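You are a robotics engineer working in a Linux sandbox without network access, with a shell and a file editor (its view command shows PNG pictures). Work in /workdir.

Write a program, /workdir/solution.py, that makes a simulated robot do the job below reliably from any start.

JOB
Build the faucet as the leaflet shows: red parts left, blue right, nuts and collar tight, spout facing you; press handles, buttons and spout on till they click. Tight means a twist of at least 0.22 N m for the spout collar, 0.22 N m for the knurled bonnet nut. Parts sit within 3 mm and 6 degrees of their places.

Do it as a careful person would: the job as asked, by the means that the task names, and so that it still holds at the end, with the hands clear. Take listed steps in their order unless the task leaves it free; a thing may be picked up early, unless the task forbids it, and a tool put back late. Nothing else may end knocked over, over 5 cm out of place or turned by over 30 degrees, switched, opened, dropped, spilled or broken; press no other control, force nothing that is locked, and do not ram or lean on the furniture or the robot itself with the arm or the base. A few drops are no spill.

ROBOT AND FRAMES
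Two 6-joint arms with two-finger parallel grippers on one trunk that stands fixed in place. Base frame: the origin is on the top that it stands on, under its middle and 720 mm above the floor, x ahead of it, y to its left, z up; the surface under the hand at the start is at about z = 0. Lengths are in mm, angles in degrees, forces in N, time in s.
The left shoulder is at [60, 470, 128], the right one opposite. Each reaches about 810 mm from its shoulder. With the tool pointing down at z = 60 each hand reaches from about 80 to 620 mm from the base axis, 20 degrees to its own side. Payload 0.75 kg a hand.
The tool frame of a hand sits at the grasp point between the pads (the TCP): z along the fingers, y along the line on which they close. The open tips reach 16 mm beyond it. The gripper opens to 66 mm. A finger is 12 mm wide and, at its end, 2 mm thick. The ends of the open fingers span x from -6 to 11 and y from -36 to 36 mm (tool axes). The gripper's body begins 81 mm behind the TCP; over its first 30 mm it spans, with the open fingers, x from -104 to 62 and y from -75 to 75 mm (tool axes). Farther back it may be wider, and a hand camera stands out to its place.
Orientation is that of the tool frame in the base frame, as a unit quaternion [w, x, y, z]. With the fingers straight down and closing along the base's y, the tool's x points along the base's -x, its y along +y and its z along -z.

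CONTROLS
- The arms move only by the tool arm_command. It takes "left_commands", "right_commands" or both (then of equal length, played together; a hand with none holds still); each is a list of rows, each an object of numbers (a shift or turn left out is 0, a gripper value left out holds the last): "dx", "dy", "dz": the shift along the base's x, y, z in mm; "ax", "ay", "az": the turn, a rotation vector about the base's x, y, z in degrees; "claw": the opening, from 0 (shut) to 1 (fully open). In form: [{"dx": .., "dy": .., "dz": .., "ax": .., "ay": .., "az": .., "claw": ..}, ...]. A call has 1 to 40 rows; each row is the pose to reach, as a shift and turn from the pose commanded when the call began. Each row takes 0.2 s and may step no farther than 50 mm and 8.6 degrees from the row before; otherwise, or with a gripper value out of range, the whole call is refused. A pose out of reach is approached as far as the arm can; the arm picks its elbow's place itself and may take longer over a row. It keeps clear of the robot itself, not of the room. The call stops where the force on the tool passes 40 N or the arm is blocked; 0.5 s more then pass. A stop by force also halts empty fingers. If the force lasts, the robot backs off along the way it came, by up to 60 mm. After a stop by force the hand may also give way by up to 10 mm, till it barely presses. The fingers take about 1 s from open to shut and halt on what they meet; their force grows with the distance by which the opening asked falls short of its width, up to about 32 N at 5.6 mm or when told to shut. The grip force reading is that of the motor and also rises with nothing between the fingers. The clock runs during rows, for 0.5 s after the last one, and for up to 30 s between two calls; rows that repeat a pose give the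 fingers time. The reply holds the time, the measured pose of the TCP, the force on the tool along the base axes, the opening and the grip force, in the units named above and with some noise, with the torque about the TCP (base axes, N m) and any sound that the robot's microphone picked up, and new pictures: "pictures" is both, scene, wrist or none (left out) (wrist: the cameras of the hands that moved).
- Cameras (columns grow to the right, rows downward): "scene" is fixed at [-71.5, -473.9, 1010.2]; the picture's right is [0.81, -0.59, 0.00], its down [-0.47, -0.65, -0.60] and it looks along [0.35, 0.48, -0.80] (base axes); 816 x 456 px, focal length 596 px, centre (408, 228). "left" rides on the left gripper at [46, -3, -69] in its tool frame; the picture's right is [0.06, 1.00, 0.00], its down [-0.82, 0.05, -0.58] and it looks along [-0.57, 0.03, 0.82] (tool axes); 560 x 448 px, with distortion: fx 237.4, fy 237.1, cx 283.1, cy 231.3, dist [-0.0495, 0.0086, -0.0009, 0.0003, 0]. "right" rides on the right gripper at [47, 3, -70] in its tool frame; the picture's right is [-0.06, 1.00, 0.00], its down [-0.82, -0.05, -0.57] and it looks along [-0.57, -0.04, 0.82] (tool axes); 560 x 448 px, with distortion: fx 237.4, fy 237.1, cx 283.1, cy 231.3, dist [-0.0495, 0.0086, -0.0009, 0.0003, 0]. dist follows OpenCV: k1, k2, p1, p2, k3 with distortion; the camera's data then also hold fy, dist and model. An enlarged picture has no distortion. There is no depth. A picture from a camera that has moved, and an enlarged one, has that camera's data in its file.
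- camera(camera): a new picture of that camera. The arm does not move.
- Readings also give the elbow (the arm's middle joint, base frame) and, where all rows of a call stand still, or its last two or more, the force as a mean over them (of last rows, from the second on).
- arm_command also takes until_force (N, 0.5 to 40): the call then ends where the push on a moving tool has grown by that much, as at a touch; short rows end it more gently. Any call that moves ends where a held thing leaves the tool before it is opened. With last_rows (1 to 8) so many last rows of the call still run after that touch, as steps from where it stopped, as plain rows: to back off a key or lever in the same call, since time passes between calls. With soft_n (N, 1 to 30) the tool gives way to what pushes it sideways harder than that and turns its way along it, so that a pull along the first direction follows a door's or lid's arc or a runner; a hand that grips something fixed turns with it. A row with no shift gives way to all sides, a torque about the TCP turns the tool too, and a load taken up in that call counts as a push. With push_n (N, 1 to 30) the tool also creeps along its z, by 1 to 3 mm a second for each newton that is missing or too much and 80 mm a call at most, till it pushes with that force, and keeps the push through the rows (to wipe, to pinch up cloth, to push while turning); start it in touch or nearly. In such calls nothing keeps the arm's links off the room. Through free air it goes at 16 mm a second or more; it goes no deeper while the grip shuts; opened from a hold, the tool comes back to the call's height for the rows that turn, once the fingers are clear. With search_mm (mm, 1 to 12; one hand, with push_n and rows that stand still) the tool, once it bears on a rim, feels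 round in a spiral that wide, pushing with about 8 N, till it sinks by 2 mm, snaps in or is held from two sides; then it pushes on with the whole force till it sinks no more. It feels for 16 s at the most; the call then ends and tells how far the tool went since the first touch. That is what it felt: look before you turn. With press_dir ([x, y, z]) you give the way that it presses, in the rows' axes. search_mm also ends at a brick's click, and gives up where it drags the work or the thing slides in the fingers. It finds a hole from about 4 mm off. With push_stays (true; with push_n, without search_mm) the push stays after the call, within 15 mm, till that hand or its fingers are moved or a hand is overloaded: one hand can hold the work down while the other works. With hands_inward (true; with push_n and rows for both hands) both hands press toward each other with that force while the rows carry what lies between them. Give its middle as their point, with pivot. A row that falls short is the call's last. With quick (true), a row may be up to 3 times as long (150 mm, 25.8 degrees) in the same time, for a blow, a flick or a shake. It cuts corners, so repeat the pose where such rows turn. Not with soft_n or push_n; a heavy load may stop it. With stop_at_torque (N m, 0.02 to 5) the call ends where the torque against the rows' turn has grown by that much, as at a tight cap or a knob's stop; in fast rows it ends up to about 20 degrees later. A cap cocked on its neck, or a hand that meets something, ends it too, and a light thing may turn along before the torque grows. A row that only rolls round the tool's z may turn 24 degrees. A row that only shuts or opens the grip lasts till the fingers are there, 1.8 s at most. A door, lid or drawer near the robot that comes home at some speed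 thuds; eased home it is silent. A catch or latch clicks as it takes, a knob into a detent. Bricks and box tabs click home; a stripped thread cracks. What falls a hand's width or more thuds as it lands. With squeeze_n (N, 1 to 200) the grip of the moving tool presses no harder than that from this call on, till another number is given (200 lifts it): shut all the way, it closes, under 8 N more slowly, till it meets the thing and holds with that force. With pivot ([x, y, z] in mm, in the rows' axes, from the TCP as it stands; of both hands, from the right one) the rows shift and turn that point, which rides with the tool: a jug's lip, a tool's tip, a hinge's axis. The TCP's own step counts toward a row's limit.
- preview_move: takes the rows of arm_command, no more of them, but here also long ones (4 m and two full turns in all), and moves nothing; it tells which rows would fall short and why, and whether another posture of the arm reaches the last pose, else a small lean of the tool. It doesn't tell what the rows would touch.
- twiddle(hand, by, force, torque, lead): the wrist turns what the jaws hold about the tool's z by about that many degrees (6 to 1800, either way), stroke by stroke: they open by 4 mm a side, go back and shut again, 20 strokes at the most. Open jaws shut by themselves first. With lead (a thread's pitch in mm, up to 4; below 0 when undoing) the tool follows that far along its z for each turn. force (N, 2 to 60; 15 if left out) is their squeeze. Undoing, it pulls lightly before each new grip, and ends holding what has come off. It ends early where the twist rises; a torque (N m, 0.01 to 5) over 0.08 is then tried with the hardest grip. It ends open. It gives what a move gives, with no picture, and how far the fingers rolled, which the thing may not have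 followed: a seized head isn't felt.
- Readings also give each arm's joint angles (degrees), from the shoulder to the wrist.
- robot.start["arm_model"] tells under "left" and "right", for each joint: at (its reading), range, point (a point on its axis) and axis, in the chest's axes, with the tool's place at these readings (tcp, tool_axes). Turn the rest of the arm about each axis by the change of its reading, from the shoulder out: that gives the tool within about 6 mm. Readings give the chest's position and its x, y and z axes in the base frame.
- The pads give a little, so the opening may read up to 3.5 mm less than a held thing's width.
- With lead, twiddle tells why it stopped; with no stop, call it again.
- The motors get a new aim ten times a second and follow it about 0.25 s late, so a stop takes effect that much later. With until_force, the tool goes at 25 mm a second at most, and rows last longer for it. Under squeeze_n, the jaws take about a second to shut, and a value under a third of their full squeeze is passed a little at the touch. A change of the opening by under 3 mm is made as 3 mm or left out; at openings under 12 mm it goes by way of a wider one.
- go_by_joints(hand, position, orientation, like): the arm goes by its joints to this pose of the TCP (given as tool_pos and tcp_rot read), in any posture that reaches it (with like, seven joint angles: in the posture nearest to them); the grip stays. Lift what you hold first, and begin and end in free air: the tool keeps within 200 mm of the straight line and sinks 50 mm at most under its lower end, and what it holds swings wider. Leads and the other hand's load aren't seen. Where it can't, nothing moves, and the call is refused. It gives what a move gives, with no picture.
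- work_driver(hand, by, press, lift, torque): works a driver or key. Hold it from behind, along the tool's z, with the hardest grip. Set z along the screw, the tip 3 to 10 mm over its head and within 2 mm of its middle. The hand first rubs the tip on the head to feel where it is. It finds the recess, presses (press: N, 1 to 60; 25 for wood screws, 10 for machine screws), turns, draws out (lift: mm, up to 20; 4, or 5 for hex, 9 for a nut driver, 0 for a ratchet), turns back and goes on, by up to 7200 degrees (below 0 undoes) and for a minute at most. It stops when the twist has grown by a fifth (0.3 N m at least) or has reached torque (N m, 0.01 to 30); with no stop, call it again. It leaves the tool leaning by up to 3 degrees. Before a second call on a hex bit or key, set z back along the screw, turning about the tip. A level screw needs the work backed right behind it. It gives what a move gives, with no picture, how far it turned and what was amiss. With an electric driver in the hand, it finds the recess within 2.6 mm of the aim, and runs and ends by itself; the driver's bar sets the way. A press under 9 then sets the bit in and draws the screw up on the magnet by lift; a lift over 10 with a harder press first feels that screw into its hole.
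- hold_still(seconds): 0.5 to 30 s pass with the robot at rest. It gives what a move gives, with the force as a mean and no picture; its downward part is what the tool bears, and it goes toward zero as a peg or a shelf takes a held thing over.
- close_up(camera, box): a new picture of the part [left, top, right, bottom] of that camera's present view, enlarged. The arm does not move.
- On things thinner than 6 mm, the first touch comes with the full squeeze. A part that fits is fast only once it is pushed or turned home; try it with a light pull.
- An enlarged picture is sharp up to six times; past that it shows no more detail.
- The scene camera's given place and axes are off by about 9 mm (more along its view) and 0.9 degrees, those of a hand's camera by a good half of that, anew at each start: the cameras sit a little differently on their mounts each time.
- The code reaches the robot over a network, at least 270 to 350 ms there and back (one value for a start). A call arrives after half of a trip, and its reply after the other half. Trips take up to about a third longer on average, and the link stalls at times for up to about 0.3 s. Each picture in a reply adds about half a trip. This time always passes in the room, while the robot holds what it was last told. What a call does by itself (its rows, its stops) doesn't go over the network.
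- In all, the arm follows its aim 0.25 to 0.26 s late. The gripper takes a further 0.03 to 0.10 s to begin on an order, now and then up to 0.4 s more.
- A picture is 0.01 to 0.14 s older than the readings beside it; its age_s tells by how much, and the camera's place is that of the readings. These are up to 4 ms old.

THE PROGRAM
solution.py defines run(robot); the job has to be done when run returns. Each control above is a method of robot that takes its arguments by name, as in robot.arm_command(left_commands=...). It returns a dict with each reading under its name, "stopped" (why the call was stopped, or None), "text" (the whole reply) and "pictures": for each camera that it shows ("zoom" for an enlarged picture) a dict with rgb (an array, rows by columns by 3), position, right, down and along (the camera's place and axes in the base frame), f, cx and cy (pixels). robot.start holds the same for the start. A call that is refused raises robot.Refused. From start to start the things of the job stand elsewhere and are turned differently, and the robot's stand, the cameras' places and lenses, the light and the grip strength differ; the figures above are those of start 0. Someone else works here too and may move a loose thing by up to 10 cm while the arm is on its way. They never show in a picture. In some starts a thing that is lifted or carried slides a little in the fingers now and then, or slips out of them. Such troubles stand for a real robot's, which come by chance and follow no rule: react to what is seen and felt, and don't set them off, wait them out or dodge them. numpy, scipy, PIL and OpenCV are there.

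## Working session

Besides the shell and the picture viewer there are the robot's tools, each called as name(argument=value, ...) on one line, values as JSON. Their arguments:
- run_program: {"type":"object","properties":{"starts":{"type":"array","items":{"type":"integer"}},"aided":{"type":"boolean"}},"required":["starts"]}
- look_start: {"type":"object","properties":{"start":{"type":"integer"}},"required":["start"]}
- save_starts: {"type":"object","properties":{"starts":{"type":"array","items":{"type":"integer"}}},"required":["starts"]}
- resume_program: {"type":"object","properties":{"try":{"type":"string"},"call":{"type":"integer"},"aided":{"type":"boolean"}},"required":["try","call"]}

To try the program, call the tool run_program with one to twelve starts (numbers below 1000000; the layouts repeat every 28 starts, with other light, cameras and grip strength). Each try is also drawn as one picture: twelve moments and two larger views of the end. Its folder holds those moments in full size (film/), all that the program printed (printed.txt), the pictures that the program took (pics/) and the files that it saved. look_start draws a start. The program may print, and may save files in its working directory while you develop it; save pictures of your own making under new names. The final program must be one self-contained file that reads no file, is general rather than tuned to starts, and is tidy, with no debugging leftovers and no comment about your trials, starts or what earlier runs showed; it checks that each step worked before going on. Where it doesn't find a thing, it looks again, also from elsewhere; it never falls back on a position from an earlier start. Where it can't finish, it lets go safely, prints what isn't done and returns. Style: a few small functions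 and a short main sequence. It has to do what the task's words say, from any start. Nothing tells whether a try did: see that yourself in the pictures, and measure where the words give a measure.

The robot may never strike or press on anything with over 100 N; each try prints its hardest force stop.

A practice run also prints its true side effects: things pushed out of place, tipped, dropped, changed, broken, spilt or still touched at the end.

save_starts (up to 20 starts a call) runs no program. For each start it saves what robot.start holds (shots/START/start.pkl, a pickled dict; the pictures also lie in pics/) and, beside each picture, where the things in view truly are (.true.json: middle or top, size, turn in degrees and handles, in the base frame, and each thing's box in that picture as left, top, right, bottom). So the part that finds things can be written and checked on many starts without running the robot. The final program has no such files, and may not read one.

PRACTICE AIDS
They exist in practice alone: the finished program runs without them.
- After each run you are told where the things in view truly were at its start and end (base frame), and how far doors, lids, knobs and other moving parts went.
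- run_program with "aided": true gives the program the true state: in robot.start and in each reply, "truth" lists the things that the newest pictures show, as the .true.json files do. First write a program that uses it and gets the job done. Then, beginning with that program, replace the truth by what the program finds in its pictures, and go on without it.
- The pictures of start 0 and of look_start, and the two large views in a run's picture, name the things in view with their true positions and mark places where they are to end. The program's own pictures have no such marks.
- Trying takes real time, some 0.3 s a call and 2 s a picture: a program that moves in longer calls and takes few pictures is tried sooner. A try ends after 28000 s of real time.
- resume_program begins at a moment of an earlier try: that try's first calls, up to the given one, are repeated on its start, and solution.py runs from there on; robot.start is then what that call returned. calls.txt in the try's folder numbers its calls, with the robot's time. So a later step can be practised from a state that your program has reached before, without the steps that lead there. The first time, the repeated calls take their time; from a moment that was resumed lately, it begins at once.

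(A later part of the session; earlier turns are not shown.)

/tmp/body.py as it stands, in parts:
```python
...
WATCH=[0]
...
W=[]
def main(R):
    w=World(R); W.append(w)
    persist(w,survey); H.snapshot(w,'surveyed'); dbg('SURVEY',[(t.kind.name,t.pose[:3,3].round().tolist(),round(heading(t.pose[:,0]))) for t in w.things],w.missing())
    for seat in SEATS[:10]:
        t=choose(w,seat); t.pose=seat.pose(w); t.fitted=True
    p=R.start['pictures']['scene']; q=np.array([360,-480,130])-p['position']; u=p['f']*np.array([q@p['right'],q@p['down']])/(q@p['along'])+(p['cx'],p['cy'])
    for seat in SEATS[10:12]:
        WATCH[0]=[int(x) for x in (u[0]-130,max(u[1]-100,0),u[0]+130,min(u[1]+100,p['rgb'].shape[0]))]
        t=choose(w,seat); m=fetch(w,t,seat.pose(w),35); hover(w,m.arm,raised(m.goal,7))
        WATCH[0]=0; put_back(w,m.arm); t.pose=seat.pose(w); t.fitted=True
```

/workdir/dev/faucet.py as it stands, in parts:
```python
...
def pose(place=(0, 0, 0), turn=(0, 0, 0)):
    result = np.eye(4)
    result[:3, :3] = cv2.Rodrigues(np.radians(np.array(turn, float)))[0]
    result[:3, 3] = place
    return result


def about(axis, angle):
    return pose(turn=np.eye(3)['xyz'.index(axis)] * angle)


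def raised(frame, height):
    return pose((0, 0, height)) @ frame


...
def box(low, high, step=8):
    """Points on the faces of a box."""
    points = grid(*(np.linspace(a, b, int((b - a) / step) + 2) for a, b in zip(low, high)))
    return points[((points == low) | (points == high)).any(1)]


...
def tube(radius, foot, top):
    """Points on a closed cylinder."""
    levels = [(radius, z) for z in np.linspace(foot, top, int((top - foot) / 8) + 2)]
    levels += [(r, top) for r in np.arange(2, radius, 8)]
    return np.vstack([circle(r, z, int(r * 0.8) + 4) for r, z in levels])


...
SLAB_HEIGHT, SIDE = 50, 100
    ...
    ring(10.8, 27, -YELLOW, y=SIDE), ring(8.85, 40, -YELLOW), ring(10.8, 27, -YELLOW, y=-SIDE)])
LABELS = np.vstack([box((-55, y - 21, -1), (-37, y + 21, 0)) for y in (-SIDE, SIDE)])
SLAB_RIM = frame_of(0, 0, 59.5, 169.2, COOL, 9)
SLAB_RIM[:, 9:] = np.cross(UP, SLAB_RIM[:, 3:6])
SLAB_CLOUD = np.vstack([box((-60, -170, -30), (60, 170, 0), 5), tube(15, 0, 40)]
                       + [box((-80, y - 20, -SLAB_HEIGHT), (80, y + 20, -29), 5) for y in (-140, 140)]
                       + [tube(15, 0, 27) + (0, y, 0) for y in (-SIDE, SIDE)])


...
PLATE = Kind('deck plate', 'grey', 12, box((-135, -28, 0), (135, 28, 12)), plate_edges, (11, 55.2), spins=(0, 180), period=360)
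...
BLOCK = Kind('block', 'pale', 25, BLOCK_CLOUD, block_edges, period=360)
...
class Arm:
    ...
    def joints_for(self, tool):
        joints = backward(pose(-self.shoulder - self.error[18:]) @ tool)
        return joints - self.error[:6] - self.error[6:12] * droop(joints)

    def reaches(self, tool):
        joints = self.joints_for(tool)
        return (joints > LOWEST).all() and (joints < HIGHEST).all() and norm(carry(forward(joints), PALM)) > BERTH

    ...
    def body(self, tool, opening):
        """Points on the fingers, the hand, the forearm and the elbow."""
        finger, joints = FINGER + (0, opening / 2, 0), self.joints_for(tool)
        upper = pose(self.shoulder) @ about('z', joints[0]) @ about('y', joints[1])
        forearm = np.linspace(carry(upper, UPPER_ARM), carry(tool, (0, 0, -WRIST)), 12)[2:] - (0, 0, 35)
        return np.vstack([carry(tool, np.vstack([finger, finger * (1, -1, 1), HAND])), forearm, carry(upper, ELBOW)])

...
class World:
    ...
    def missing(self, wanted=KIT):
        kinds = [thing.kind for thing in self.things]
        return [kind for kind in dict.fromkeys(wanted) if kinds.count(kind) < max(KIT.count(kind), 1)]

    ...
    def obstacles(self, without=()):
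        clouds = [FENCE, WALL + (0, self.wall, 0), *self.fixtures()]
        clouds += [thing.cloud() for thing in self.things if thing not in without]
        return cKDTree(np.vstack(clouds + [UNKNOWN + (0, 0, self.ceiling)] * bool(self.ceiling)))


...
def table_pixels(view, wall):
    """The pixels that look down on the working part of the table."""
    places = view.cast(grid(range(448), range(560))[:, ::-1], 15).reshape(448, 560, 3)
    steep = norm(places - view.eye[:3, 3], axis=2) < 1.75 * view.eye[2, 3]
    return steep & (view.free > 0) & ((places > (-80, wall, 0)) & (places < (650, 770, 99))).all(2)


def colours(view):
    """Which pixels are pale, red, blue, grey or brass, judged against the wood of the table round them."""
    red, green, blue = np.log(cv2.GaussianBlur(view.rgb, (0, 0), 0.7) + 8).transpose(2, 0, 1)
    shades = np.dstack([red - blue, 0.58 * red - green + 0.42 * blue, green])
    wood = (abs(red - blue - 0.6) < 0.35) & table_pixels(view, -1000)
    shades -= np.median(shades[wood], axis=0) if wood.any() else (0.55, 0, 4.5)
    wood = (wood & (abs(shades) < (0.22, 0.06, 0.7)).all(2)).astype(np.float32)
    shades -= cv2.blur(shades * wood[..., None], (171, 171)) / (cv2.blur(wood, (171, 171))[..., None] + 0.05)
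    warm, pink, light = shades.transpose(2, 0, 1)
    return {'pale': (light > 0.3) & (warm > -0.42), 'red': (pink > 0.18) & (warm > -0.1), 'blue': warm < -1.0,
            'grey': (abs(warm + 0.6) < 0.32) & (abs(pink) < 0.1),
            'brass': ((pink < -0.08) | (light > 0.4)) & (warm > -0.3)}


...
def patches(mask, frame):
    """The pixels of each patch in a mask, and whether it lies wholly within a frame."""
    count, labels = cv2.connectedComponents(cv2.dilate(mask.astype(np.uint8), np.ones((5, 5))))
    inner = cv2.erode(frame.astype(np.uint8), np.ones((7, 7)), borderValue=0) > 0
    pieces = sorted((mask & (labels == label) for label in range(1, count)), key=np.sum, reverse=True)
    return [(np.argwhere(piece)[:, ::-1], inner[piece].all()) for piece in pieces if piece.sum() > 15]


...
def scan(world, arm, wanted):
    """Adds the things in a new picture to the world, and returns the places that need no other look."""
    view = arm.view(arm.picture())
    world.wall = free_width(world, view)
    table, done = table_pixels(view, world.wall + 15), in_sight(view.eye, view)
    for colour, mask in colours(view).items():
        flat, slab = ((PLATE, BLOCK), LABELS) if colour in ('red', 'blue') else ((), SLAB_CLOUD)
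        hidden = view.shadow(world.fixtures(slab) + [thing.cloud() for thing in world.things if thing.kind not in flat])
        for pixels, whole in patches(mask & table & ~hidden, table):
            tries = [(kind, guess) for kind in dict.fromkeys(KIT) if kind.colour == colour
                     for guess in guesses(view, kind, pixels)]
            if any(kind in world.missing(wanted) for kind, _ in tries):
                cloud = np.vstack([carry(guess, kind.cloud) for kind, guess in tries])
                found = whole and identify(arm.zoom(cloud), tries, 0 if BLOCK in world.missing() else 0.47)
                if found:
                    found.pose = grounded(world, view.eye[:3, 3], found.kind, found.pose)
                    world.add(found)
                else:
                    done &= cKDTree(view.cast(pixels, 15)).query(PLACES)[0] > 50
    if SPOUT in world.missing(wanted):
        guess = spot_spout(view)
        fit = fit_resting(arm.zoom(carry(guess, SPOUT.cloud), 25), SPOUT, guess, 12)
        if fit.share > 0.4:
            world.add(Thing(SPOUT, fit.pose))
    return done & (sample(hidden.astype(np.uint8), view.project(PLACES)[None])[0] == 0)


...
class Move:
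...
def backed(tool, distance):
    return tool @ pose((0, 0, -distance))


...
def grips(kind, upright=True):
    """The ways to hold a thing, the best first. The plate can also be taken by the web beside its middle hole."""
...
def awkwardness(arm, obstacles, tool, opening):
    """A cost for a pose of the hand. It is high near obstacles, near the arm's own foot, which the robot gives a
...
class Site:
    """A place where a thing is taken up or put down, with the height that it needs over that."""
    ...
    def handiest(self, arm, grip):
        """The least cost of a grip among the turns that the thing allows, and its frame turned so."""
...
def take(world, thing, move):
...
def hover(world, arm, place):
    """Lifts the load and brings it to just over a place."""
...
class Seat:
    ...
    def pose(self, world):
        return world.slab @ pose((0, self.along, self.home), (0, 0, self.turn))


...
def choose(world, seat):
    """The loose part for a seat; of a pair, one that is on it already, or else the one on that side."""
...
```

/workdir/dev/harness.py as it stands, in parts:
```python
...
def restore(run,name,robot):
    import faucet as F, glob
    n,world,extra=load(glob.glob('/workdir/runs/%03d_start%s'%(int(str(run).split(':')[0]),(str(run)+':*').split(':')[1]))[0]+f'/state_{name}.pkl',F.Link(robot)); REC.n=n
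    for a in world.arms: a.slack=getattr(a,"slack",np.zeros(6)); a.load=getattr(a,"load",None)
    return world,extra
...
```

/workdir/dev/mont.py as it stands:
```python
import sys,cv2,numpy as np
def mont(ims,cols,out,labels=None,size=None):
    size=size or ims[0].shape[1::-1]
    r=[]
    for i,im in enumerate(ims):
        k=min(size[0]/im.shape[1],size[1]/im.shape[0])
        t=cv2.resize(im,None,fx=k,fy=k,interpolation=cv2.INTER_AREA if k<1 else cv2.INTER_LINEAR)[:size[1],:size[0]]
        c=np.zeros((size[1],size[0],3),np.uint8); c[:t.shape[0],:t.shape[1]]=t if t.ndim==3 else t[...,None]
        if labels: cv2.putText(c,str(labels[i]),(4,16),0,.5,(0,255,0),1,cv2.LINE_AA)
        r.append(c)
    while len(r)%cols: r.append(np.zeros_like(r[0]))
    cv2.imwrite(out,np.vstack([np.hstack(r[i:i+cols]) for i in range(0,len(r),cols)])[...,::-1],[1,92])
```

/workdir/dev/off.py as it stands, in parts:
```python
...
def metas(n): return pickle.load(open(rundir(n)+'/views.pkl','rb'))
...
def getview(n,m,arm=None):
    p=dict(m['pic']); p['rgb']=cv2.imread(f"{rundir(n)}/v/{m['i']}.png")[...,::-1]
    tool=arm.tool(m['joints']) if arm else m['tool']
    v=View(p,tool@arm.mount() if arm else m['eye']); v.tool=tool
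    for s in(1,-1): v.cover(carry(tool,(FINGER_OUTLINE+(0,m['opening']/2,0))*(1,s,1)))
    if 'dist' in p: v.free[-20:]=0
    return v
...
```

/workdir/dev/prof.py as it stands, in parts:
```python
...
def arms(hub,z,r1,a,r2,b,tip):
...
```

View /workdir/out/s.jpg

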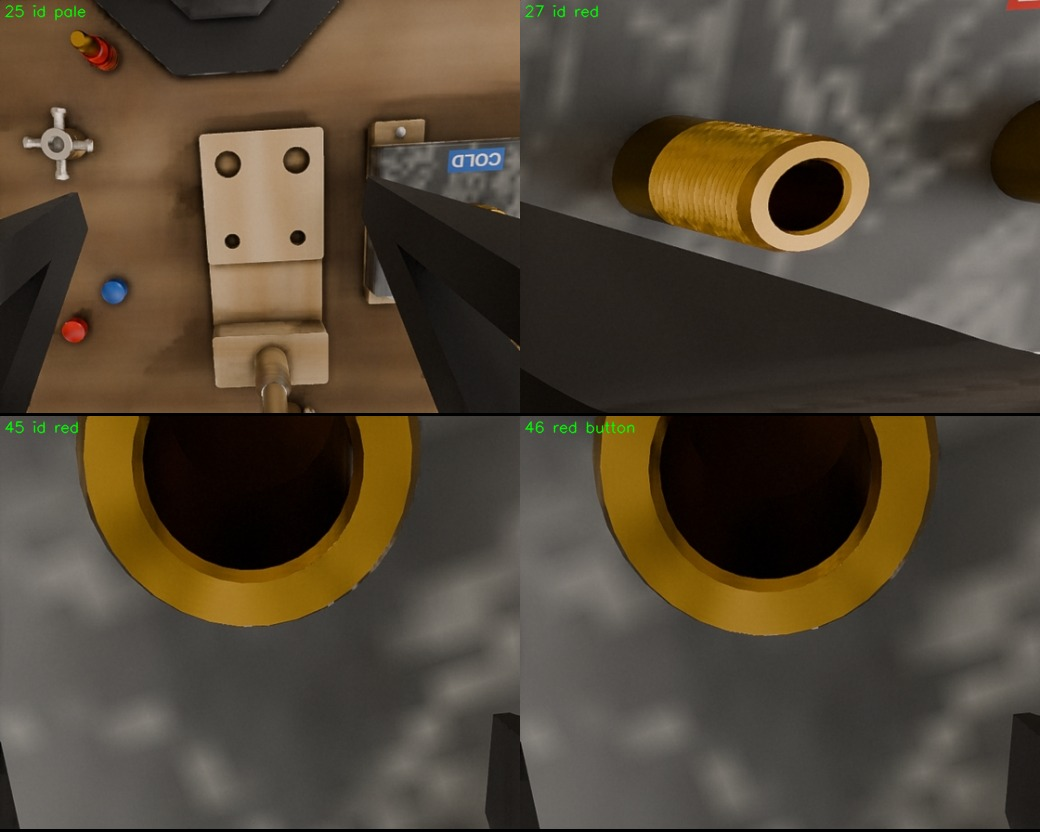

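```bash
cd /workdir; python3 - <<'E'
import sys; sys.path.insert(0,'dev'); from ed import sub
sub('c','''LABELS = np.vstack([box((-55, y - 21, -1), (-37, y + 21, 0)) for y in (-SIDE, SIDE)])
''','''SHANKS = np.vstack([tube(15, 0, 40)] + [tube(15, 0, 27) + (0, y, 0) for y in (-SIDE, SIDE)])
TRIMMINGS = np.vstack([SHANKS] + [box((-55, y - 21, -1), (-37, y + 21, 0)) for y in (-SIDE, SIDE)])
''')
sub('c','''SLAB_CLOUD = np.vstack([box((-60, -170, -30), (60, 170, 0), 5), tube(15, 0, 40)]
                       + [box((-80, y - 20, -SLAB_HEIGHT), (80, y + 20, -29), 5) for y in (-140, 140)]
                       + [tube(15, 0, 27) + (0, y, 0) for y in (-SIDE, SIDE)])
''','''SLAB_CLOUD = np.vstack([box((-60, -170, -30), (60, 170, 0), 5), SHANKS]
                       + [box((-80, y - 20, -SLAB_HEIGHT), (80, y + 20, -29), 5) for y in (-140, 140)])
''')
sub('g',"((PLATE, BLOCK), LABELS)","((PLATE, BLOCK), TRIMMINGS)")
sub('g','''    return {'pale': (light > 0.3) & (warm > -0.42), 'red': (pink > 0.18) & (warm > -0.1), 'blue': warm < -1.0,
            'grey': (abs(warm + 0.6) < 0.32) & (abs(pink) < 0.1),
''','''    return {'pale': (light > 0.3) & (warm > -0.42), 'blue': warm < -1.0,
            'red': (pink > 0.18) & (warm > -0.1) & (light + pink + 0.42 * warm > -0.95),
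            'grey': (abs(warm + 0.6) < 0.32) & (abs(pink) < 0.1),
''')
sub('g','''            if any(kind in world.missing(wanted) for kind, _ in tries):''','''            doubtful = [thing.kind for thing in world.things if thing.share < 0.55 and not thing.fitted]
            if any(kind in world.missing(wanted) + doubtful for kind, _ in tries):''')
E
dev/mk; cat > /tmp/t.py <<'E'
from off import *
import glob
# how red are true red things / false patches in scans
n=0
for d in sorted(glob.glob('runs/04[1-7]_*/views.pkl'))[::3]:
    r=d.split('/')[1]; r=f"{int(r[:3])}:{r.split('start')[1]}"
    for m in [m for m in metas(r) if 'dist' in m['pic'] and m['tag']!='slab'][:40:3]:
        v=getview(r,m); c=colours(v)['red']&table_pixels(v,-900)
        red, green, blue = np.log(cv2.GaussianBlur(v.rgb, (0, 0), 0.7) + 8).transpose(2, 0, 1)
        wood=(abs(red - blue - 0.6) < 0.35)&table_pixels(v,-1000)
        out=[]
        for px,whole in patches(c,table_pixels(v,-900))[:4]:
            x=red[px[:,1],px[:,0]]-np.median(red[wood]); out.append('%d:%.1f/%.1f'%(len(px),np.percentile(x,10),np.median(x)))
        if out and n<60: print(r,m['i'],' '.join(out)); n+=1
E
dev/py /tmp/t.py | tail -40
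```

```text
42:112 70 360:0.0/0.2
42:112 89 360:0.0/0.2
42:112 109 360:0.0/0.2
42:112 123 302:0.1/0.3
42:112 182 362:0.0/0.2
42:112 195 360:0.0/0.2
42:112 198 140:-0.4/0.2
42:117 10 135:-0.3/0.3 122:-0.5/-0.1
42:117 13 242:-0.8/-0.6 210:-0.0/0.4
42:117 16 366:-0.1/0.2
42:117 19 74:-0.7/-0.3 22:-0.5/-0.4
42:117 22 82:0.3/0.4
42:117 25 176:0.2/0.4 127:-0.4/-0.0 111:-0.7/-0.2
42:117 57 224:-0.0/0.2
42:117 62 363:-0.0/0.2
42:117 75 217:-0.2/0.1
42:117 102 215:-0.2/0.1 21:-0.6/-0.5
42:117 116 208:-0.1/0.2
42:117 153 278:-0.2/0.1
42:117 182 334:-0.4/0.1 19:-0.6/-0.5
42:127 10 320:-0.1/0.4 261:-0.4/-0.0 24:-0.5/-0.4
42:127 31 23:-0.7/-0.5
42:127 41 322:-0.1/0.4 286:-0.3/-0.0 25:-0.5/-0.3
42:127 48 34:-0.6/0.2
42:127 54 377:-0.0/0.3 59:-0.7/-0.5 27:-0.7/-0.6
42:127 94 379:-0.2/0.1 98:-0.4/-0.1
42:127 137 262:-0.2/0.1 142:-0.3/0.2
42:133 33 343:-0.5/-0.2 149:-0.4/0.0 23:-0.7/-0.5
42:133 51 583:-0.0/0.2
42:133 113 583:0.0/0.3
42:133 136 583:0.0/0.3
44:135 10 124:-0.8/-0.3 78:-0.1/0.4
44:135 43 64:-0.1/0.1
44:135 47 194:-0.3/0.5 138:-0.6/-0.3 36:-0.3/-0.2
44:135 63 99:-0.9/-0.8
44:135 78 96:-0.9/-0.8
44:135 81 250:-0.7/-0.3 157:-0.4/0.1 22:-0.6/-0.5
44:135 90 360:-0.9/-0.3 273:-0.6/0.3
44:135 93 178:-0.6/-0.1 64:-0.4/-0.2
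44:135 106 99:-0.9/-0.8
```

run_program(starts=[157], aided=true)

```text
start 157: the program ran to its end; ended at 406 s after 182 calls; force stops 0; side effects: none; picture: runs/048_start157/film.png
truly, at the start (base frame, mm): faucet deck plate middle [347.0, 60.0, 6.0], turned -1.0 degrees; red valve cartridge middle [144.0, -568.0, 33.0], turned -107.0 degrees; handle dome middle [309.0, 227.0, 16.0], turned 102.0 degrees; blue valve cartridge middle [424.0, -239.0, 33.0], turned -163.0 degrees; handle dome middle [406.0, -152.0, 16.0], turned 129.0 degrees; spout collar middle [431.0, 154.0, 14.0], turned -12.0 degrees; knurled bonnet nut middle [183.0, 201.0, 10.0], turned -170.0 degrees; cross handle middle [211.0, -607.0, 17.0], turned 84.0 degrees; red index button middle [379.0, -625.0, 9.0], turned -40.0 degrees; knurled bonnet nut middle [521.0, 192.0, 10.0], turned -106.0 degrees; cross handle middle [485.0, -425.0, 17.0], turned -134.0 degrees; blue index button middle [342.0, -583.0, 9.0], turned 74.0 degrees; gooseneck spout middle [404.0, -500.0, 120.0], turned 0.0 degrees; faucet parts block middle [319.0, -445.0, 20.0], turned -90.0 degrees; leaflet middle [611.0, -120.0, 133.0], turned -90.0 degrees
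truly, at the end (base frame, mm): faucet deck plate middle [347.0, 60.0, 6.0], turned -1.0 degrees; red valve cartridge middle [144.0, -568.0, 33.0], turned -107.0 degrees; handle dome middle [309.0, 227.0, 16.0], turned 102.0 degrees; blue valve cartridge middle [424.0, -239.0, 33.0], turned -163.0 degrees; handle dome middle [406.0, -152.0, 16.0], turned 129.0 degrees; spout collar middle [431.0, 154.0, 14.0], turned -12.0 degrees; knurled bonnet nut middle [183.0, 201.0, 10.0], turned -170.0 degrees; cross handle middle [211.0, -607.0, 17.0], turned 84.0 degrees; knurled bonnet nut middle [521.0, 192.0, 10.0], turned -106.0 degrees; cross handle middle [485.0, -425.0, 17.0], turned -134.0 degrees; blue index button middle [343.0, -582.0, 9.0], turned 74.0 degrees; gooseneck spout middle [404.0, -500.0, 120.0], turned 0.0 degrees; faucet parts block middle [319.0, -445.0, 20.0], turned -90.0 degrees
```

```bash
cd /workdir; sed -n '/PLAN blue/,$p' runs/048_start157/dbg.txt | sed 's/\[(.spout.*//' | cut -c1-200; grep SURVEY runs/048_start157/dbg.txt; grep "IDENT.*red" runs/048_start157/dbg.txt | cut -c1-200
```

```text
[130 333s] PLAN blue button [ 346.46 -582.29    0.  ] right True cost 3.8 lean 12 [ 288.13 -288.34  123.  ] tilts 0>0 0.5s
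[132 336s] WATCH [ 344.21 -595.29   63.37] [ 7.3 -4.8 -3.6] gap 28 [ 32.    48.36 -80.  ] 
[133 336s]   IDENT v 55 blue [ 346.46 -582.29] -> ('blue button', 0, array([ 347., -582.,    0.])) idge0:0.29/17 tton0:0.85/40 idge90:0.15/3 tton90:0.24/7 tton180:0.52/26 3.8s
[134 336s]     measure v 56 blue button [6.  6.  0.5 0.3 0.3 0. ] share 0.85 47 moved [ 1.36 -0.29  0.2  -0.14 -0.22 -0.  ]
[136 342s] WATCH [ 339.65 -599.16   60.48] [ 1.9 -1.4  3.7] gap 31 [ 66.  12. -58.] 
[138 344s] WATCH [ 343.67 -595.2    49.15] [ 0.8 -1.6  4.5] gap 28 [ 32.    48.36 -80.  ] 
[140 347s] WATCH [ 346.43 -589.4    38.17] [ 2.  -1.3  5.5] gap 23 [ 32.    48.36 -80.  ] 
[140 347s]    settle 6 [ 0.7   0.41  0.32 -0.11  0.08  0.15]
[141 347s]     measure v 57 blue button [2.  2.  0.5 0.3 0.3 0. ] share 0.93 52 moved [-1.22  1.4   0.48  0.08 -0.2   0.  ]
[143 349s] WATCH [ 340.34 -598.69   61.9 ] [ 0.3  0.  -4.7] gap 31 [ 66.  12. -58.] 
[145 351s] WATCH [ 341.45 -592.82   48.62] [ 0.2 -1.4  2.8] gap 27 [ 32.    48.36 -80.  ] 
[147 353s] WATCH [ 343.6  -588.63   38.06] [ 1.2 -1.3  4.1] gap 24 [ 32.    48.36 -80.  ] 
[147 353s]    settle 6 [-0.77 -0.17 -0.25 -0.03  0.28 -0.1 ]
[148 353s]     measure v 58 blue button [2.  2.  0.5 0.3 0.3 0. ] share 0.93 52 moved [-0.28  0.   -0.19 -0.    0.03  0.  ]
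[150 356s] WATCH [ 344.56 -587.66   30.79] [ 0.6 -1.2  4.2] gap 23 [ 32.    48.36 -90.67] 
[150 356s]       slide [ 0.93  1.57 -6.78] miss [ 0.02 -0.6  -0.49  0.02  0.01  0.16] F [ 0.6 -1.2  4.2] {}
[152 358s] WATCH [ 345.95 -585.05   27.41] [-0.1 -0.8  3.9] gap 22 [ 32.    48.36 -90.67] 
[152 358s]       slide [ 0.28  1.6  -4.4 ] miss [ 1.11  1.01  1.02 -0.   -0.06  0.37] F [-0.1 -0.8  3.9] {}
[154 360s] WATCH [ 345.63 -584.27   26.02] [ 1.4 -0.8  3.7] gap 22 [  32.     48.36 -101.33] 
[154 360s]   TOOK blue button open 19.5 gf 31.1 F [ 1.4 -0.8  3.7] M [ 0.14  0.06 -0.08] [-30.   6. 126.  15.  53.  66.]
[156 362s] WATCH [ 346.49 -585.45   55.25] [-1.6 -0.8 -6.5] gap 18 [ 32.    48.36 -80.  ] 
[156 362s]       slide [ 0.  0. 28.] miss [ 0.86 -1.18  1.23 -0.24 -0.14  0.26] F [-1.6 -0.8 -6.5] {}
[157 362s]     measure v 59 blue button [1.5 0.7 2.  0.2 2.  0. ] share 1.00 34 moved [ 0.33 -0.1  -0.15 -0.36 -0.19 -0.  ]
[157 362s]    load blue button change [-0.04  0.34  0.15 -0.27 -0.29 -0.06] vs nominal [-1.89 -0.01 -0.62 -0.14 -0.36 -0.27] open 19.5 gf 31.2 F [-1.6 -0.8 -6.5] M [-0.11 -0.26 -0.05]
[159 370s] WATCH [ 336.72 -358.64  237.08] [-6.6 -2.6 -4.8] gap 98 [-15.   -35.25 -24.  ] 
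[161 373s] WATCH [ 290.73 -286.65  183.68] [1.2 1.7 4. ] gap 143 [ 32. -76. -80.] 
[162 373s]     measure v 60 blue button [1.5 0.7 2.  0.2 2.  0. ] share 0.91 32 moved [-0.07  0.01  0.1   0.1   0.23 -0.  ]
[162 373s]    load blue button change [ 0.06  0.06 -0.09 -0.23  0.09 -0.05] vs nominal [-1.83  0.04 -0.71 -0.37 -0.27 -0.32] open 19.5 gf 30.9 F [1.2 1.7 4. ] M [-0.08  0.25 -0.01]
[164 376s] WATCH [ 281.51 -275.3   181.04] [7.7 6.2 2.8] gap 152 [ 32. -76. -80.] 
[166 378s] WATCH [ 284.82 -280.23  170.04] [1.1 1.6 4. ] gap 143 [ 32. -76. -80.] 
[168 380s] WATCH [ 290.14 -285.47  161.22] [1.6 1.4 4.1] gap 134 [ 32. -76. -80.] 
[168 380s]    settle 6 [-0.2   0.45  1.64 -0.19  0.4  -0.1 ]
[169 382s]       slide [ 0.    0.   22.33] miss [ 1.18 -1.36 -2.04 -0.05 -0.43 -0.03] F [ 0.4 -0.4 -5.3] {}
[170 382s]     measure v 61 blue button [1.5 0.7 2.  0.2 2.  0. ] share 0.89 31 moved [-0.05 -0.02  0.06 -0.09  0.09 -0.  ]
[170 382s]    load blue button change [ 0.06  0.02 -0.05 -0.    0.13 -0.  ] vs nominal [-1.77  0.06 -0.76 -0.37 -0.15 -0.32] open 19.5 gf 31.0 F [ 0.4 -0.4 -5.3] M [ 0.19 -0.27 -0.01]
[173 393s]     measure v 62 blue button [1.5 0.7 2.  0.2 2.  0. ] share 1.00 35 moved [ 0.05 -0.04 -0.13 -0.06 -0.4  -0.  ]
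[173 393s]    load blue button change [-0.05  0.06  0.12 -0.39  0.05 -0.08] vs nominal [-1.82  0.12 -0.64 -0.76 -0.1  -0.4 ] open 19.5 gf 31.3 F [1.5 0.  3.7] M [0.08 0.2  0.08]
[176 397s]    settle 3 [0.73 0.33 0.1  0.08 0.22 0.27]
[176 397s]   LOWER from [0.62 0.37 4.1  0.08 0.22 0.27] [-30.   6. 124.  14.  56.  67.]
[177 399s]       slide [-0.73 -0.33 -5.1 ] miss [ 0.09  0.68  0.84  0.02 -0.23 -0.12] F [0.2 1.  6.9] {}
[177 399s]   LOWER to [ 0.2   0.69 -0.16  0.02 -0.23 -0.12] 
[178 400s]    press 1 {} 1s went [-0.01 -0.01 -0.    0.07 -0.04 -0.17] open 19.5 gf 31.0 F [ 1.  -1.1  4.2] M [-0.13 -0.05  0.02] {}
[180 403s]       slide [-0.42 -1.64  7.82] miss [ 1.08  0.09  1.77 -0.31 -0.14  0.32] F [ 0.6  0.4 -6.9] {}
[181 404s]       slide [-1.56 -1.93  7.02] miss [ 0.67 -1.18 -0.26 -0.03 -0.12 -0.09] F [ 0.5  0.2 -6.7] {}
[182 406s]       slide [-1.73 -2.92 19.81] miss [-1.41  1.74 -0.29  0.25 -0.25 -0.06] F [-0.5  1.  -6.5] {}
[182 406s] real 253.78613710403442
[83 251s] SURVEY [('leaflet', [518.0, -116.0, 0.0], 0), ('block', [323.0, -444.0, 0.0], 1), ('spout', [406.0, -443.0, 10.0], -89), ('blue button', [346.0, -582.0, 0.0], 0), ('red cartridge', [148.0, -568.0, 0.0], 0), ('dome', [310.0, 229.0, 0.0], 0), ('nut', [523.0, 193.0, 0.0], 0), ('blue cartridge', [427.0, -237.0, 0.0], 0), ('dome', [408.0, -149.0, 0.0], 0), ('red button', [382.0, -624.0, 0.0], 0), ('handle', [214.0, -606.0, 0.0], -8), ('collar', [219.0, 720.0, 16.0], 8), ('nut', [186.0, 202.0, 0.0], 0), ('handle', [489.0, -424.0, 0.0], 46), ('deck plate', [350.0, 62.0, 0.0], 180)] []
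[54 190s]   IDENT v 27 red [ 146.76 -568.75] -> ('red cartridge', 0, array([ 148., -568.,    0.])) idge0:0.60/79 tton0:0.59/21 0.5s
[67 216s]   IDENT v 36 red [ 382.69 -623.52] -> ('red button', 0, array([ 383., -624.,   -1.])) idge0:0.28/18 tton0:0.91/53 0.5s
[88 265s]   IDENT v 48 red [ 382.47 -623.87] -> ('red button', 0, array([ 384., -623.,    1.])) idge0:0.20/7 tton0:0.95/52 idge90:0.15/4 tton90:0.23/5 tton180:0.54/30 3.8s
```

```bash
cd /workdir; python3 - <<'E'
s=open('/tmp/body.py').read()
s=s[:s.index('def main')]+'''def main(R):
    w,_=H.restore('48:157','surveyed',R); W.append(w)
    for seat in SEATS[:11]:
        t=choose(w,seat); t.pose=seat.pose(w); t.fitted=True
    p=R._r.camera(camera='scene')['pictures']['scene']; q=np.array([360,-480,130])-p['position']; u=p['f']*np.array([q@p['right'],q@p['down']])/(q@p['along'])+(p['cx'],p['cy'])
    seat=SEATS[11]; t=choose(w,seat); arm=w.arms[1]; ob=w.obstacles([t]); opts=[]
    for g in grips(t.kind)[:5]:
        for a in range(0,360,15):
            f=t.pose@about('z',a); T=f@g.tool
            if arm.reaches(T):
                c=g.cost+sum(awkwardness(arm,ob,x,g.opening) for x in (T,backed(T,g.depth+25)))
                opts.append((norm(T[:3,0]-(-0.85,0.5,-0.17)),c,g,f))
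    for o in sorted(opts,key=lambda o:o[1])[:8]: dbg('opt %.2f cost %.1f'%o[:2],arm.joints_for(o[3]@o[2].tool))
    d,c,g,f=min(opts,key=lambda o:o[0]); dbg('chosen',d,c,arm.joints_for(f@g.tool))
    goal=Site(ob,t.kind,seat.pose(w),35).handiest(arm,g)[1]
    WATCH[0]=[int(x) for x in (u[0]-130,max(u[1]-100,0),u[0]+130,min(u[1]+100,p['rgb'].shape[0]))]
    take(w,t,Move(0,arm,g,f,goal)); hover(w,arm,raised(goal,7))
'''
open('/tmp/body.py','w').write(s)
E
dev/mk
```

```text
(no output)
```

resume_program(try="048_start157", call=83, aided=true)

```text
start 157: the program ran to its end; ended at 302 s after 39 calls; force stops 0; side effects: fc dot1 is still touched; picture: runs/049_start157/film.png
truly, at the start (base frame, mm): faucet deck plate middle [347.0, 60.0, 6.0], turned -1.0 degrees; red valve cartridge middle [144.0, -568.0, 33.0], turned -107.0 degrees; handle dome middle [309.0, 227.0, 16.0], turned 102.0 degrees; blue valve cartridge middle [424.0, -239.0, 33.0], turned -163.0 degrees; handle dome middle [406.0, -152.0, 16.0], turned 129.0 degrees; spout collar middle [431.0, 154.0, 14.0], turned -12.0 degrees; knurled bonnet nut middle [183.0, 201.0, 10.0], turned -170.0 degrees; cross handle middle [211.0, -607.0, 17.0], turned 84.0 degrees; red index button middle [379.0, -625.0, 9.0], turned -40.0 degrees; knurled bonnet nut middle [521.0, 192.0, 10.0], turned -106.0 degrees; cross handle middle [485.0, -425.0, 17.0], turned -134.0 degrees; blue index button middle [342.0, -583.0, 9.0], turned 74.0 degrees; gooseneck spout middle [404.0, -500.0, 120.0], turned 0.0 degrees; faucet parts block middle [319.0, -445.0, 20.0], turned -90.0 degrees; leaflet middle [611.0, -120.0, 133.0], turned -90.0 degrees
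truly, at the end (base frame, mm): faucet deck plate middle [347.0, 60.0, 6.0], turned -1.0 degrees; red valve cartridge middle [144.0, -568.0, 33.0], turned -107.0 degrees; handle dome middle [309.0, 227.0, 16.0], turned 102.0 degrees; blue valve cartridge middle [424.0, -239.0, 33.0], turned -163.0 degrees; handle dome middle [406.0, -152.0, 16.0], turned 129.0 degrees; spout collar middle [431.0, 154.0, 14.0], turned -12.0 degrees; knurled bonnet nut middle [183.0, 201.0, 10.0], turned -170.0 degrees; cross handle middle [211.0, -607.0, 17.0], turned 84.0 degrees; red index button middle [379.0, -625.0, 9.0], turned -40.0 degrees; knurled bonnet nut middle [521.0, 192.0, 10.0], turned -106.0 degrees; cross handle middle [485.0, -425.0, 17.0], turned -134.0 degrees; blue index button middle [284.0, -289.0, 143.0], turned 150.0 degrees; gooseneck spout middle [404.0, -500.0, 120.0], turned 0.0 degrees; faucet parts block middle [319.0, -445.0, 20.0], turned -90.0 degrees; leaflet middle [611.0, -120.0, 133.0], turned -90.0 degrees
```

```bash
cd /workdir; cat runs/049_start157/dbg.txt | cut -c1-270
```

```text
[83 0s] opt 1.25 cost 3.6 [-30.18   6.29 125.05  14.63  54.06  65.83]
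[83 0s] opt 1.41 cost 3.6 [-22.4    4.14 126.68  -0.04  50.53  97.97]
[83 0s] opt 1.43 cost 3.7 [-30.47   4.42 127.64  15.98  50.46  79.21]
[83 0s] opt 2.00 cost 4.5 [ -20.24   -2.38  136.46   -3.75   35.54 -167.02]
[83 0s] opt 1.60 cost 4.6 [-30.17   2.54 130.19  16.43  46.67  93.74]
[83 0s] opt 0.04 cost 4.8 [-20.5   -1.5  135.    -3.61  36.11  12.59]
[83 0s] opt 1.74 cost 5.1 [-29.22   0.76 132.52  15.61  42.91 109.84]
[83 0s] opt 1.93 cost 5.3 [-25.45  -1.85 135.82   8.78  36.86 148.18]
[83 0s] chosen 0.039475639182579306 4.754789165049188 [-20.5   -1.5  135.    -3.61  36.11  12.59]
[85 261s] WATCH [ 348.85 -581.18   91.94] [0.3 0.1 3.9] gap 5 [ -36.   76. -112.] [('spout', [404.0, -500.0, 120.0], 0.0, 2), ('block', [319.0, -445.0, 20.0], -90.0, 0)]
[87 263s] WATCH [ 341.6  -579.12   65.23] [ 2.  -0.5  4.9] gap 18 [-36.    48.36 -80.  ] [('spout', [404.0, -500.0, 120.0], 0.0, 2), ('block', [319.0, -445.0, 20.0], -90.0, 0)]
[88 263s]   IDENT v 0 blue [ 346.46 -582.29] -> ('blue button', 0, array([ 347., -581.,    2.])) idge0:0.21/8 tton0:0.83/43 idge90:0.18/5 tton90:0.31/10 tton180:0.50/25 3.5s
[89 263s]     measure v 1 blue button [6.  6.  0.5 0.3 0.3 0. ] share 0.70 44 moved [ 1.21  0.34  1.54  0.1  -0.08 -0.  ]
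[91 269s] WATCH [ 345.82 -567.96   62.26] [-6.2  2.   0.1] gap 12 [-67.5  26.  -98. ] [('spout', [404.0, -500.0, 120.0], 0.0, 2), ('block', [319.0, -445.0, 20.0], -90.0, 0)]
[93 271s] WATCH [ 345.74 -575.56   51.99] [0.  0.3 4.4] gap 14 [-36.    48.36 -80.  ] [('spout', [404.0, -500.0, 120.0], 0.0, 2), ('block', [319.0, -445.0, 20.0], -90.0, 0)]
[95 273s] WATCH [ 347.54 -582.39   41.07] [ 0.9 -0.4  5.1] gap 12 [-36.    48.36 -80.  ] [('spout', [404.0, -500.0, 120.0], 0.0, 2), ('block', [319.0, -445.0, 20.0], -90.0, 0)]
[95 273s]    settle 6 [ 0.56 -0.74  0.44  0.34 -0.26  0.05]
[96 273s]     measure v 2 blue button [2.  2.  0.5 0.3 0.3 0. ] share 0.80 52 moved [-0.61  1.3   0.11  0.14  0.56  0.  ]
[98 276s] WATCH [ 345.54 -570.47   64.52] [-0.5  0.3 -6.5] gap 14 [-67.5  26.  -98. ] [('spout', [404.0, -500.0, 120.0], 0.0, 2), ('block', [319.0, -445.0, 20.0], -90.0, 0)]
[100 278s] WATCH [ 345.06 -573.19   51.71] [ 0.7 -1.4  4.6] gap 12 [-67.5  26.  -98. ] [('spout', [404.0, -500.0, 120.0], 0.0, 2), ('block', [319.0, -445.0, 20.0], -90.0, 0)]
[102 280s] WATCH [ 347.36 -579.88   40.52] [1.7 0.1 4.8] gap 12 [-36.    48.36 -80.  ] [('spout', [404.0, -500.0, 120.0], 0.0, 2), ('block', [319.0, -445.0, 20.0], -90.0, 0)]
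[102 280s]    settle 6 [ 0.61  0.57 -0.23 -0.   -0.15  0.03]
[103 280s]     measure v 3 blue button [2.  2.  0.5 0.3 0.3 0. ] share 0.75 48 moved [-0.55 -0.18 -0.75  0.45 -0.06  0.  ]
[105 283s] WATCH [ 346.93 -581.8    34.03] [2.  0.1 4.1] gap 12 [-36.    48.36 -90.67] [('spout', [404.0, -500.0, 120.0], 0.0, 2), ('block', [319.0, -445.0, 20.0], -90.0, 0)]
[105 283s]       slide [ 0.01 -1.7  -7.39] miss [-0.44 -0.22  0.9   0.18  0.04 -0.21] F [2.  0.1 4.1] {}
[107 285s] WATCH [ 348.73 -583.07   27.38] [ 1.5 -1.8  5. ] gap 12 [ -36.     48.36 -101.33] [('spout', [404.0, -500.0, 120.0], 0.0, 2), ('block', [319.0, -445.0, 20.0], -90.0, 0)]
[107 285s]       slide [ 1.31 -0.24 -5.8 ] miss [ 0.5  -1.03 -0.85 -0.02  0.01  0.14] F [ 1.5 -1.8  5. ] {}
[109 287s] WATCH [ 348.93 -582.75   26.4 ] [ 3.9 -1.9  7.4] gap 13 [ -36.     48.36 -101.33] [('spout', [404.0, -500.0, 120.0], 0.0, 2), ('block', [319.0, -445.0, 20.0], -90.0, 0)]
[111 289s] WATCH [ 350.27 -582.19   56.26] [-0.4  0.4 -6.6] gap 8 [-36.    48.36 -80.  ] [('spout', [404.0, -500.0, 120.0], 0.0, 2), ('block', [319.0, -445.0, 20.0], -90.0, 0)]
[111 289s]       slide [ 0.  0. 28.] miss [ 1.34  0.57  1.86  0.1  -0.15 -0.47] F [-0.4  0.4 -6.6] {}
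[112 289s]     measure v 4 blue button [1.5 0.7 2.  0.2 2.  0. ] share 0.88 36 moved [-0.02 -0.41 -0.15 -0.46 -0.78 -0.01]
[112 289s]    load blue button change [-0.16 -0.37  0.18  0.01 -0.91  0.  ] vs nominal [ 0.51 -0.01 -1.83  0.   -0.69  0.53] open 19.5 gf 30.6 F [-0.4  0.4 -6.6] M [-0.13 -0.2   0.09]
[114 296s] WATCH [ 289.59 -287.31  185.43] [ 3.6  2.2 -0.3] gap 136 [ 32. -76. -80.] [('spout', [404.0, -500.0, 120.0], 0.0, 2), ('block', [319.0, -445.0, 20.0], -90.0, 0)]
[115 296s]     measure v 5 blue button [1.5 0.7 2.  0.2 2.  0. ] share 0.85 35 moved [ 0.04  0.01 -0.05 -0.04  0.04  0.  ]
[115 296s]    load blue button change [-0.03 -0.02  0.06 -0.    0.06  0.  ] vs nominal [ 0.48 -0.03 -1.77  0.   -0.64  0.53] open 19.5 gf 31.1 F [ 3.6  2.2 -0.3] M [ 0.07 -0.21 -0.05]
[117 298s] WATCH [ 283.12 -275.76  179.44] [-0.6 -0.8  5.5] gap 142 [ 32. -76. -80.] [('spout', [404.0, -500.0, 120.0], 0.0, 2), ('block', [319.0, -445.0, 20.0], -90.0, 0)]
[119 300s] WATCH [ 284.3  -280.17  168.13] [1.7 1.7 3.5] gap 135 [ 32. -76. -80.] [('spout', [404.0, -500.0, 120.0], 0.0, 2), ('block', [319.0, -445.0, 20.0], -90.0, 0)]
[121 302s] WATCH [ 289.5  -285.86  160.18] [0.6 0.6 4.1] gap 127 [ 32. -76. -80.] [('spout', [404.0, -500.0, 120.0], 0.0, 2), ('block', [319.0, -445.0, 20.0], -90.0, 0)]
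[121 302s]    settle 6 [-0.59  0.35  0.49 -0.09 -0.07  0.05]
[121 302s] real 38.21118998527527
```

```bash
cd /workdir; grep "IDENT.*grey\|SCAN" runs/048_start157/dbg.txt | cut -c1-260; grep "IDENT.*grey" runs/047_start157/dbg.txt | cut -c1-260
```

```text
[23 75s] SCAN right [ 229.31 -529.81  290.25] [ -17.92  -45.61  116.45   -0.39   89.46 -137.72] sees 80 wall -925 missing ['deck plate', 'red cartridge', 'blue cartridge', 'red button', 'blue button', 'nut', 'collar', 'dome', 'handle']
[54 190s] SCAN right [ 242.41 -470.46  284.34] [ -0.21 -19.45 101.61  -0.41 119.94  -0.02] sees 86 wall -925 missing ['deck plate', 'blue cartridge', 'red button', 'nut', 'collar', 'dome', 'handle']
[57 198s]   IDENT v 29 grey [309.34 229.67] -> ('dome', 0, array([309., 229.,   2.])) llar0:0.35/20 dome0:0.73/72 ndle0:0.14/4 1.0s
[58 198s]   IDENT v 30 grey [432.97 155.27] -> ('collar', 0, array([433., 155.,  -1.])) llar0:0.73/87 dome0:0.27/10 ndle0:0.20/9 1.0s
[59 198s] SCAN left [275.85 291.38 288.16] [-39.58  -1.75  82.81  -0.93 118.84  -1.89] sees 105 wall -925 missing ['deck plate', 'blue cartridge', 'red button', 'nut', 'dome', 'handle']
[63 205s]   IDENT v 34 grey [ 408.53 -149.38] -> ('dome', 0, array([ 409., -149.,   -0.])) llar0:0.35/20 dome0:0.58/46 ndle0:0.19/8 1.0s
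[63 205s] SCAN left [289.95  70.6  289.53] [-59.93  25.6   41.39  -1.2  113.    -2.73] sees 53 wall -925 missing ['deck plate', 'red button', 'nut', 'handle']
[68 216s]   IDENT v 37 grey [ 215.15 -606.7 ] -> ('handle', 0, array([ 215., -607.,  -11.])) llar0:0.22/8 dome0:0.22/7 ndle0:0.60/80 1.0s
[68 216s] SCAN right [ 200.69 -584.67  290.54] [-39.91 -20.19 100.71   0.3  120.18   0.39] sees 74 wall -925 missing ['deck plate', 'nut', 'handle']
[71 222s]   IDENT v 39 grey [219.17 728.77] -> ('collar', 90, array([219., 732.,  -2.])) llar0:0.77/87 dome0:0.35/15 ndle0:0.12/3 llar90:0.51/39 dome90:0.42/20 dome180:0.17/6 ndle61:0.17/6 ndle180:0.13/3 8.8s
[72 222s] SCAN left [238.84 470.85 289.99] [  0.2  -20.67 101.47  -0.8  119.2   -1.9 ] sees 109 wall -925 missing ['deck plate', 'handle']
[75 236s]   IDENT v 42 grey [433.35 153.97] -> ('collar', 0, array([433., 155.,  -1.])) llar0:0.71/78 dome0:0.31/13 ndle0:0.20/9 1.0s
[75 236s] SCAN left [195.72 357.06 290.26] [-39.31 -21.08 101.79  -1.4  119.4   -2.41] sees 101 wall -925 missing ['deck plate', 'handle']
[79 244s]   IDENT v 44 grey [ 490.27 -422.13] -> ('handle', 0, array([ 496., -425.,   -9.])) llar0:0.27/12 dome0:0.24/8 ndle0:0.55/68 1.0s
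[79 244s] SCAN right [ 228.23 -410.36  288.66] [ 19.44 -20.33 101.42  -0.38 120.61  -0.35] sees 90 wall -925 missing ['deck plate']
[82 251s]   IDENT v 46 grey [349.75  62.14] -> ('deck plate', 0, array([350.,  61.,   0.])) late0:0.85/129 1.1s
[83 251s]   IDENT v 47 grey [434.08 158.47] -> ('collar', 0, array([434., 157.,  -2.])) llar0:0.75/86 dome0:0.24/8 ndle0:0.16/5 1.0s
[83 251s] SCAN right [290.7  -71.78 288.06] [59.71  7.77 70.7  -0.2  83.63 -0.09] sees 43 wall -925 missing []
[56 191s]   IDENT v 29 grey [ 491.09 -409.81] -> ('collar', 90, array([ 490., -425.,   13.])) llar0:0.16/4 llar90:0.57/48 1.6s
[59 206s]   IDENT v 31 grey [309.99 230.11] -> ('dome', 0, array([310., 228.,   1.])) llar0:0.32/17 dome0:0.78/82 ndle0:0.13/4 1.0s
[60 206s]   IDENT v 32 grey [433.1  154.17] -> ('collar', 0, array([432., 154.,   1.])) llar0:0.76/93 dome0:0.16/4 ndle0:0.18/8 1.0s
[66 216s]   IDENT v 36 grey [ 215.14 -607.87] -> ('handle', 0, array([ 215., -612.,   -7.])) llar0:0.23/9 dome0:0.17/4 ndle0:0.56/73 1.2s
[67 216s]   IDENT v 37 grey [ 408.43 -149.89] -> ('dome', 0, array([ 409., -151.,   -2.])) llar0:0.25/10 dome0:0.68/62 ndle0:0.17/7 1.2s
[71 227s]   IDENT v 39 grey [220.02 725.73] -> ('collar', 90, array([240., 743.,  24.])) llar0:0.23/9 dome0:0.16/4 ndle0:0.11/3 llar90:0.40/23 dome90:0.41/20 dome180:0.15/4 ndle61:0.26/11 ndle180:0.13/3 8.9s
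[75 244s]   IDENT v 42 grey [349.48  61.03] -> ('deck plate', 0, array([350.,  61.,  -2.])) late0:0.86/131 1.5s
[79 256s]   IDENT v 44 grey [ 489.68 -422.42] -> ('handle', 0, array([ 493., -420.,   -7.])) llar0:0.29/13 dome0:0.18/5 ndle0:0.65/99 0.9s
```

```bash
cd /workdir; python3 - <<'E'
import cv2,sys
sys.path.insert(0,'dev'); from mont import mont
L=[('048',38),('048',39),('048',30),('047',29),('047',39),('048',37)]
mont([cv2.imread(f'runs/{r}_start157/v/{i}.png')[...,::-1] for r,i in L],3,'out/s.jpg',L,(520,416))
E
```

```text
(no output)
```

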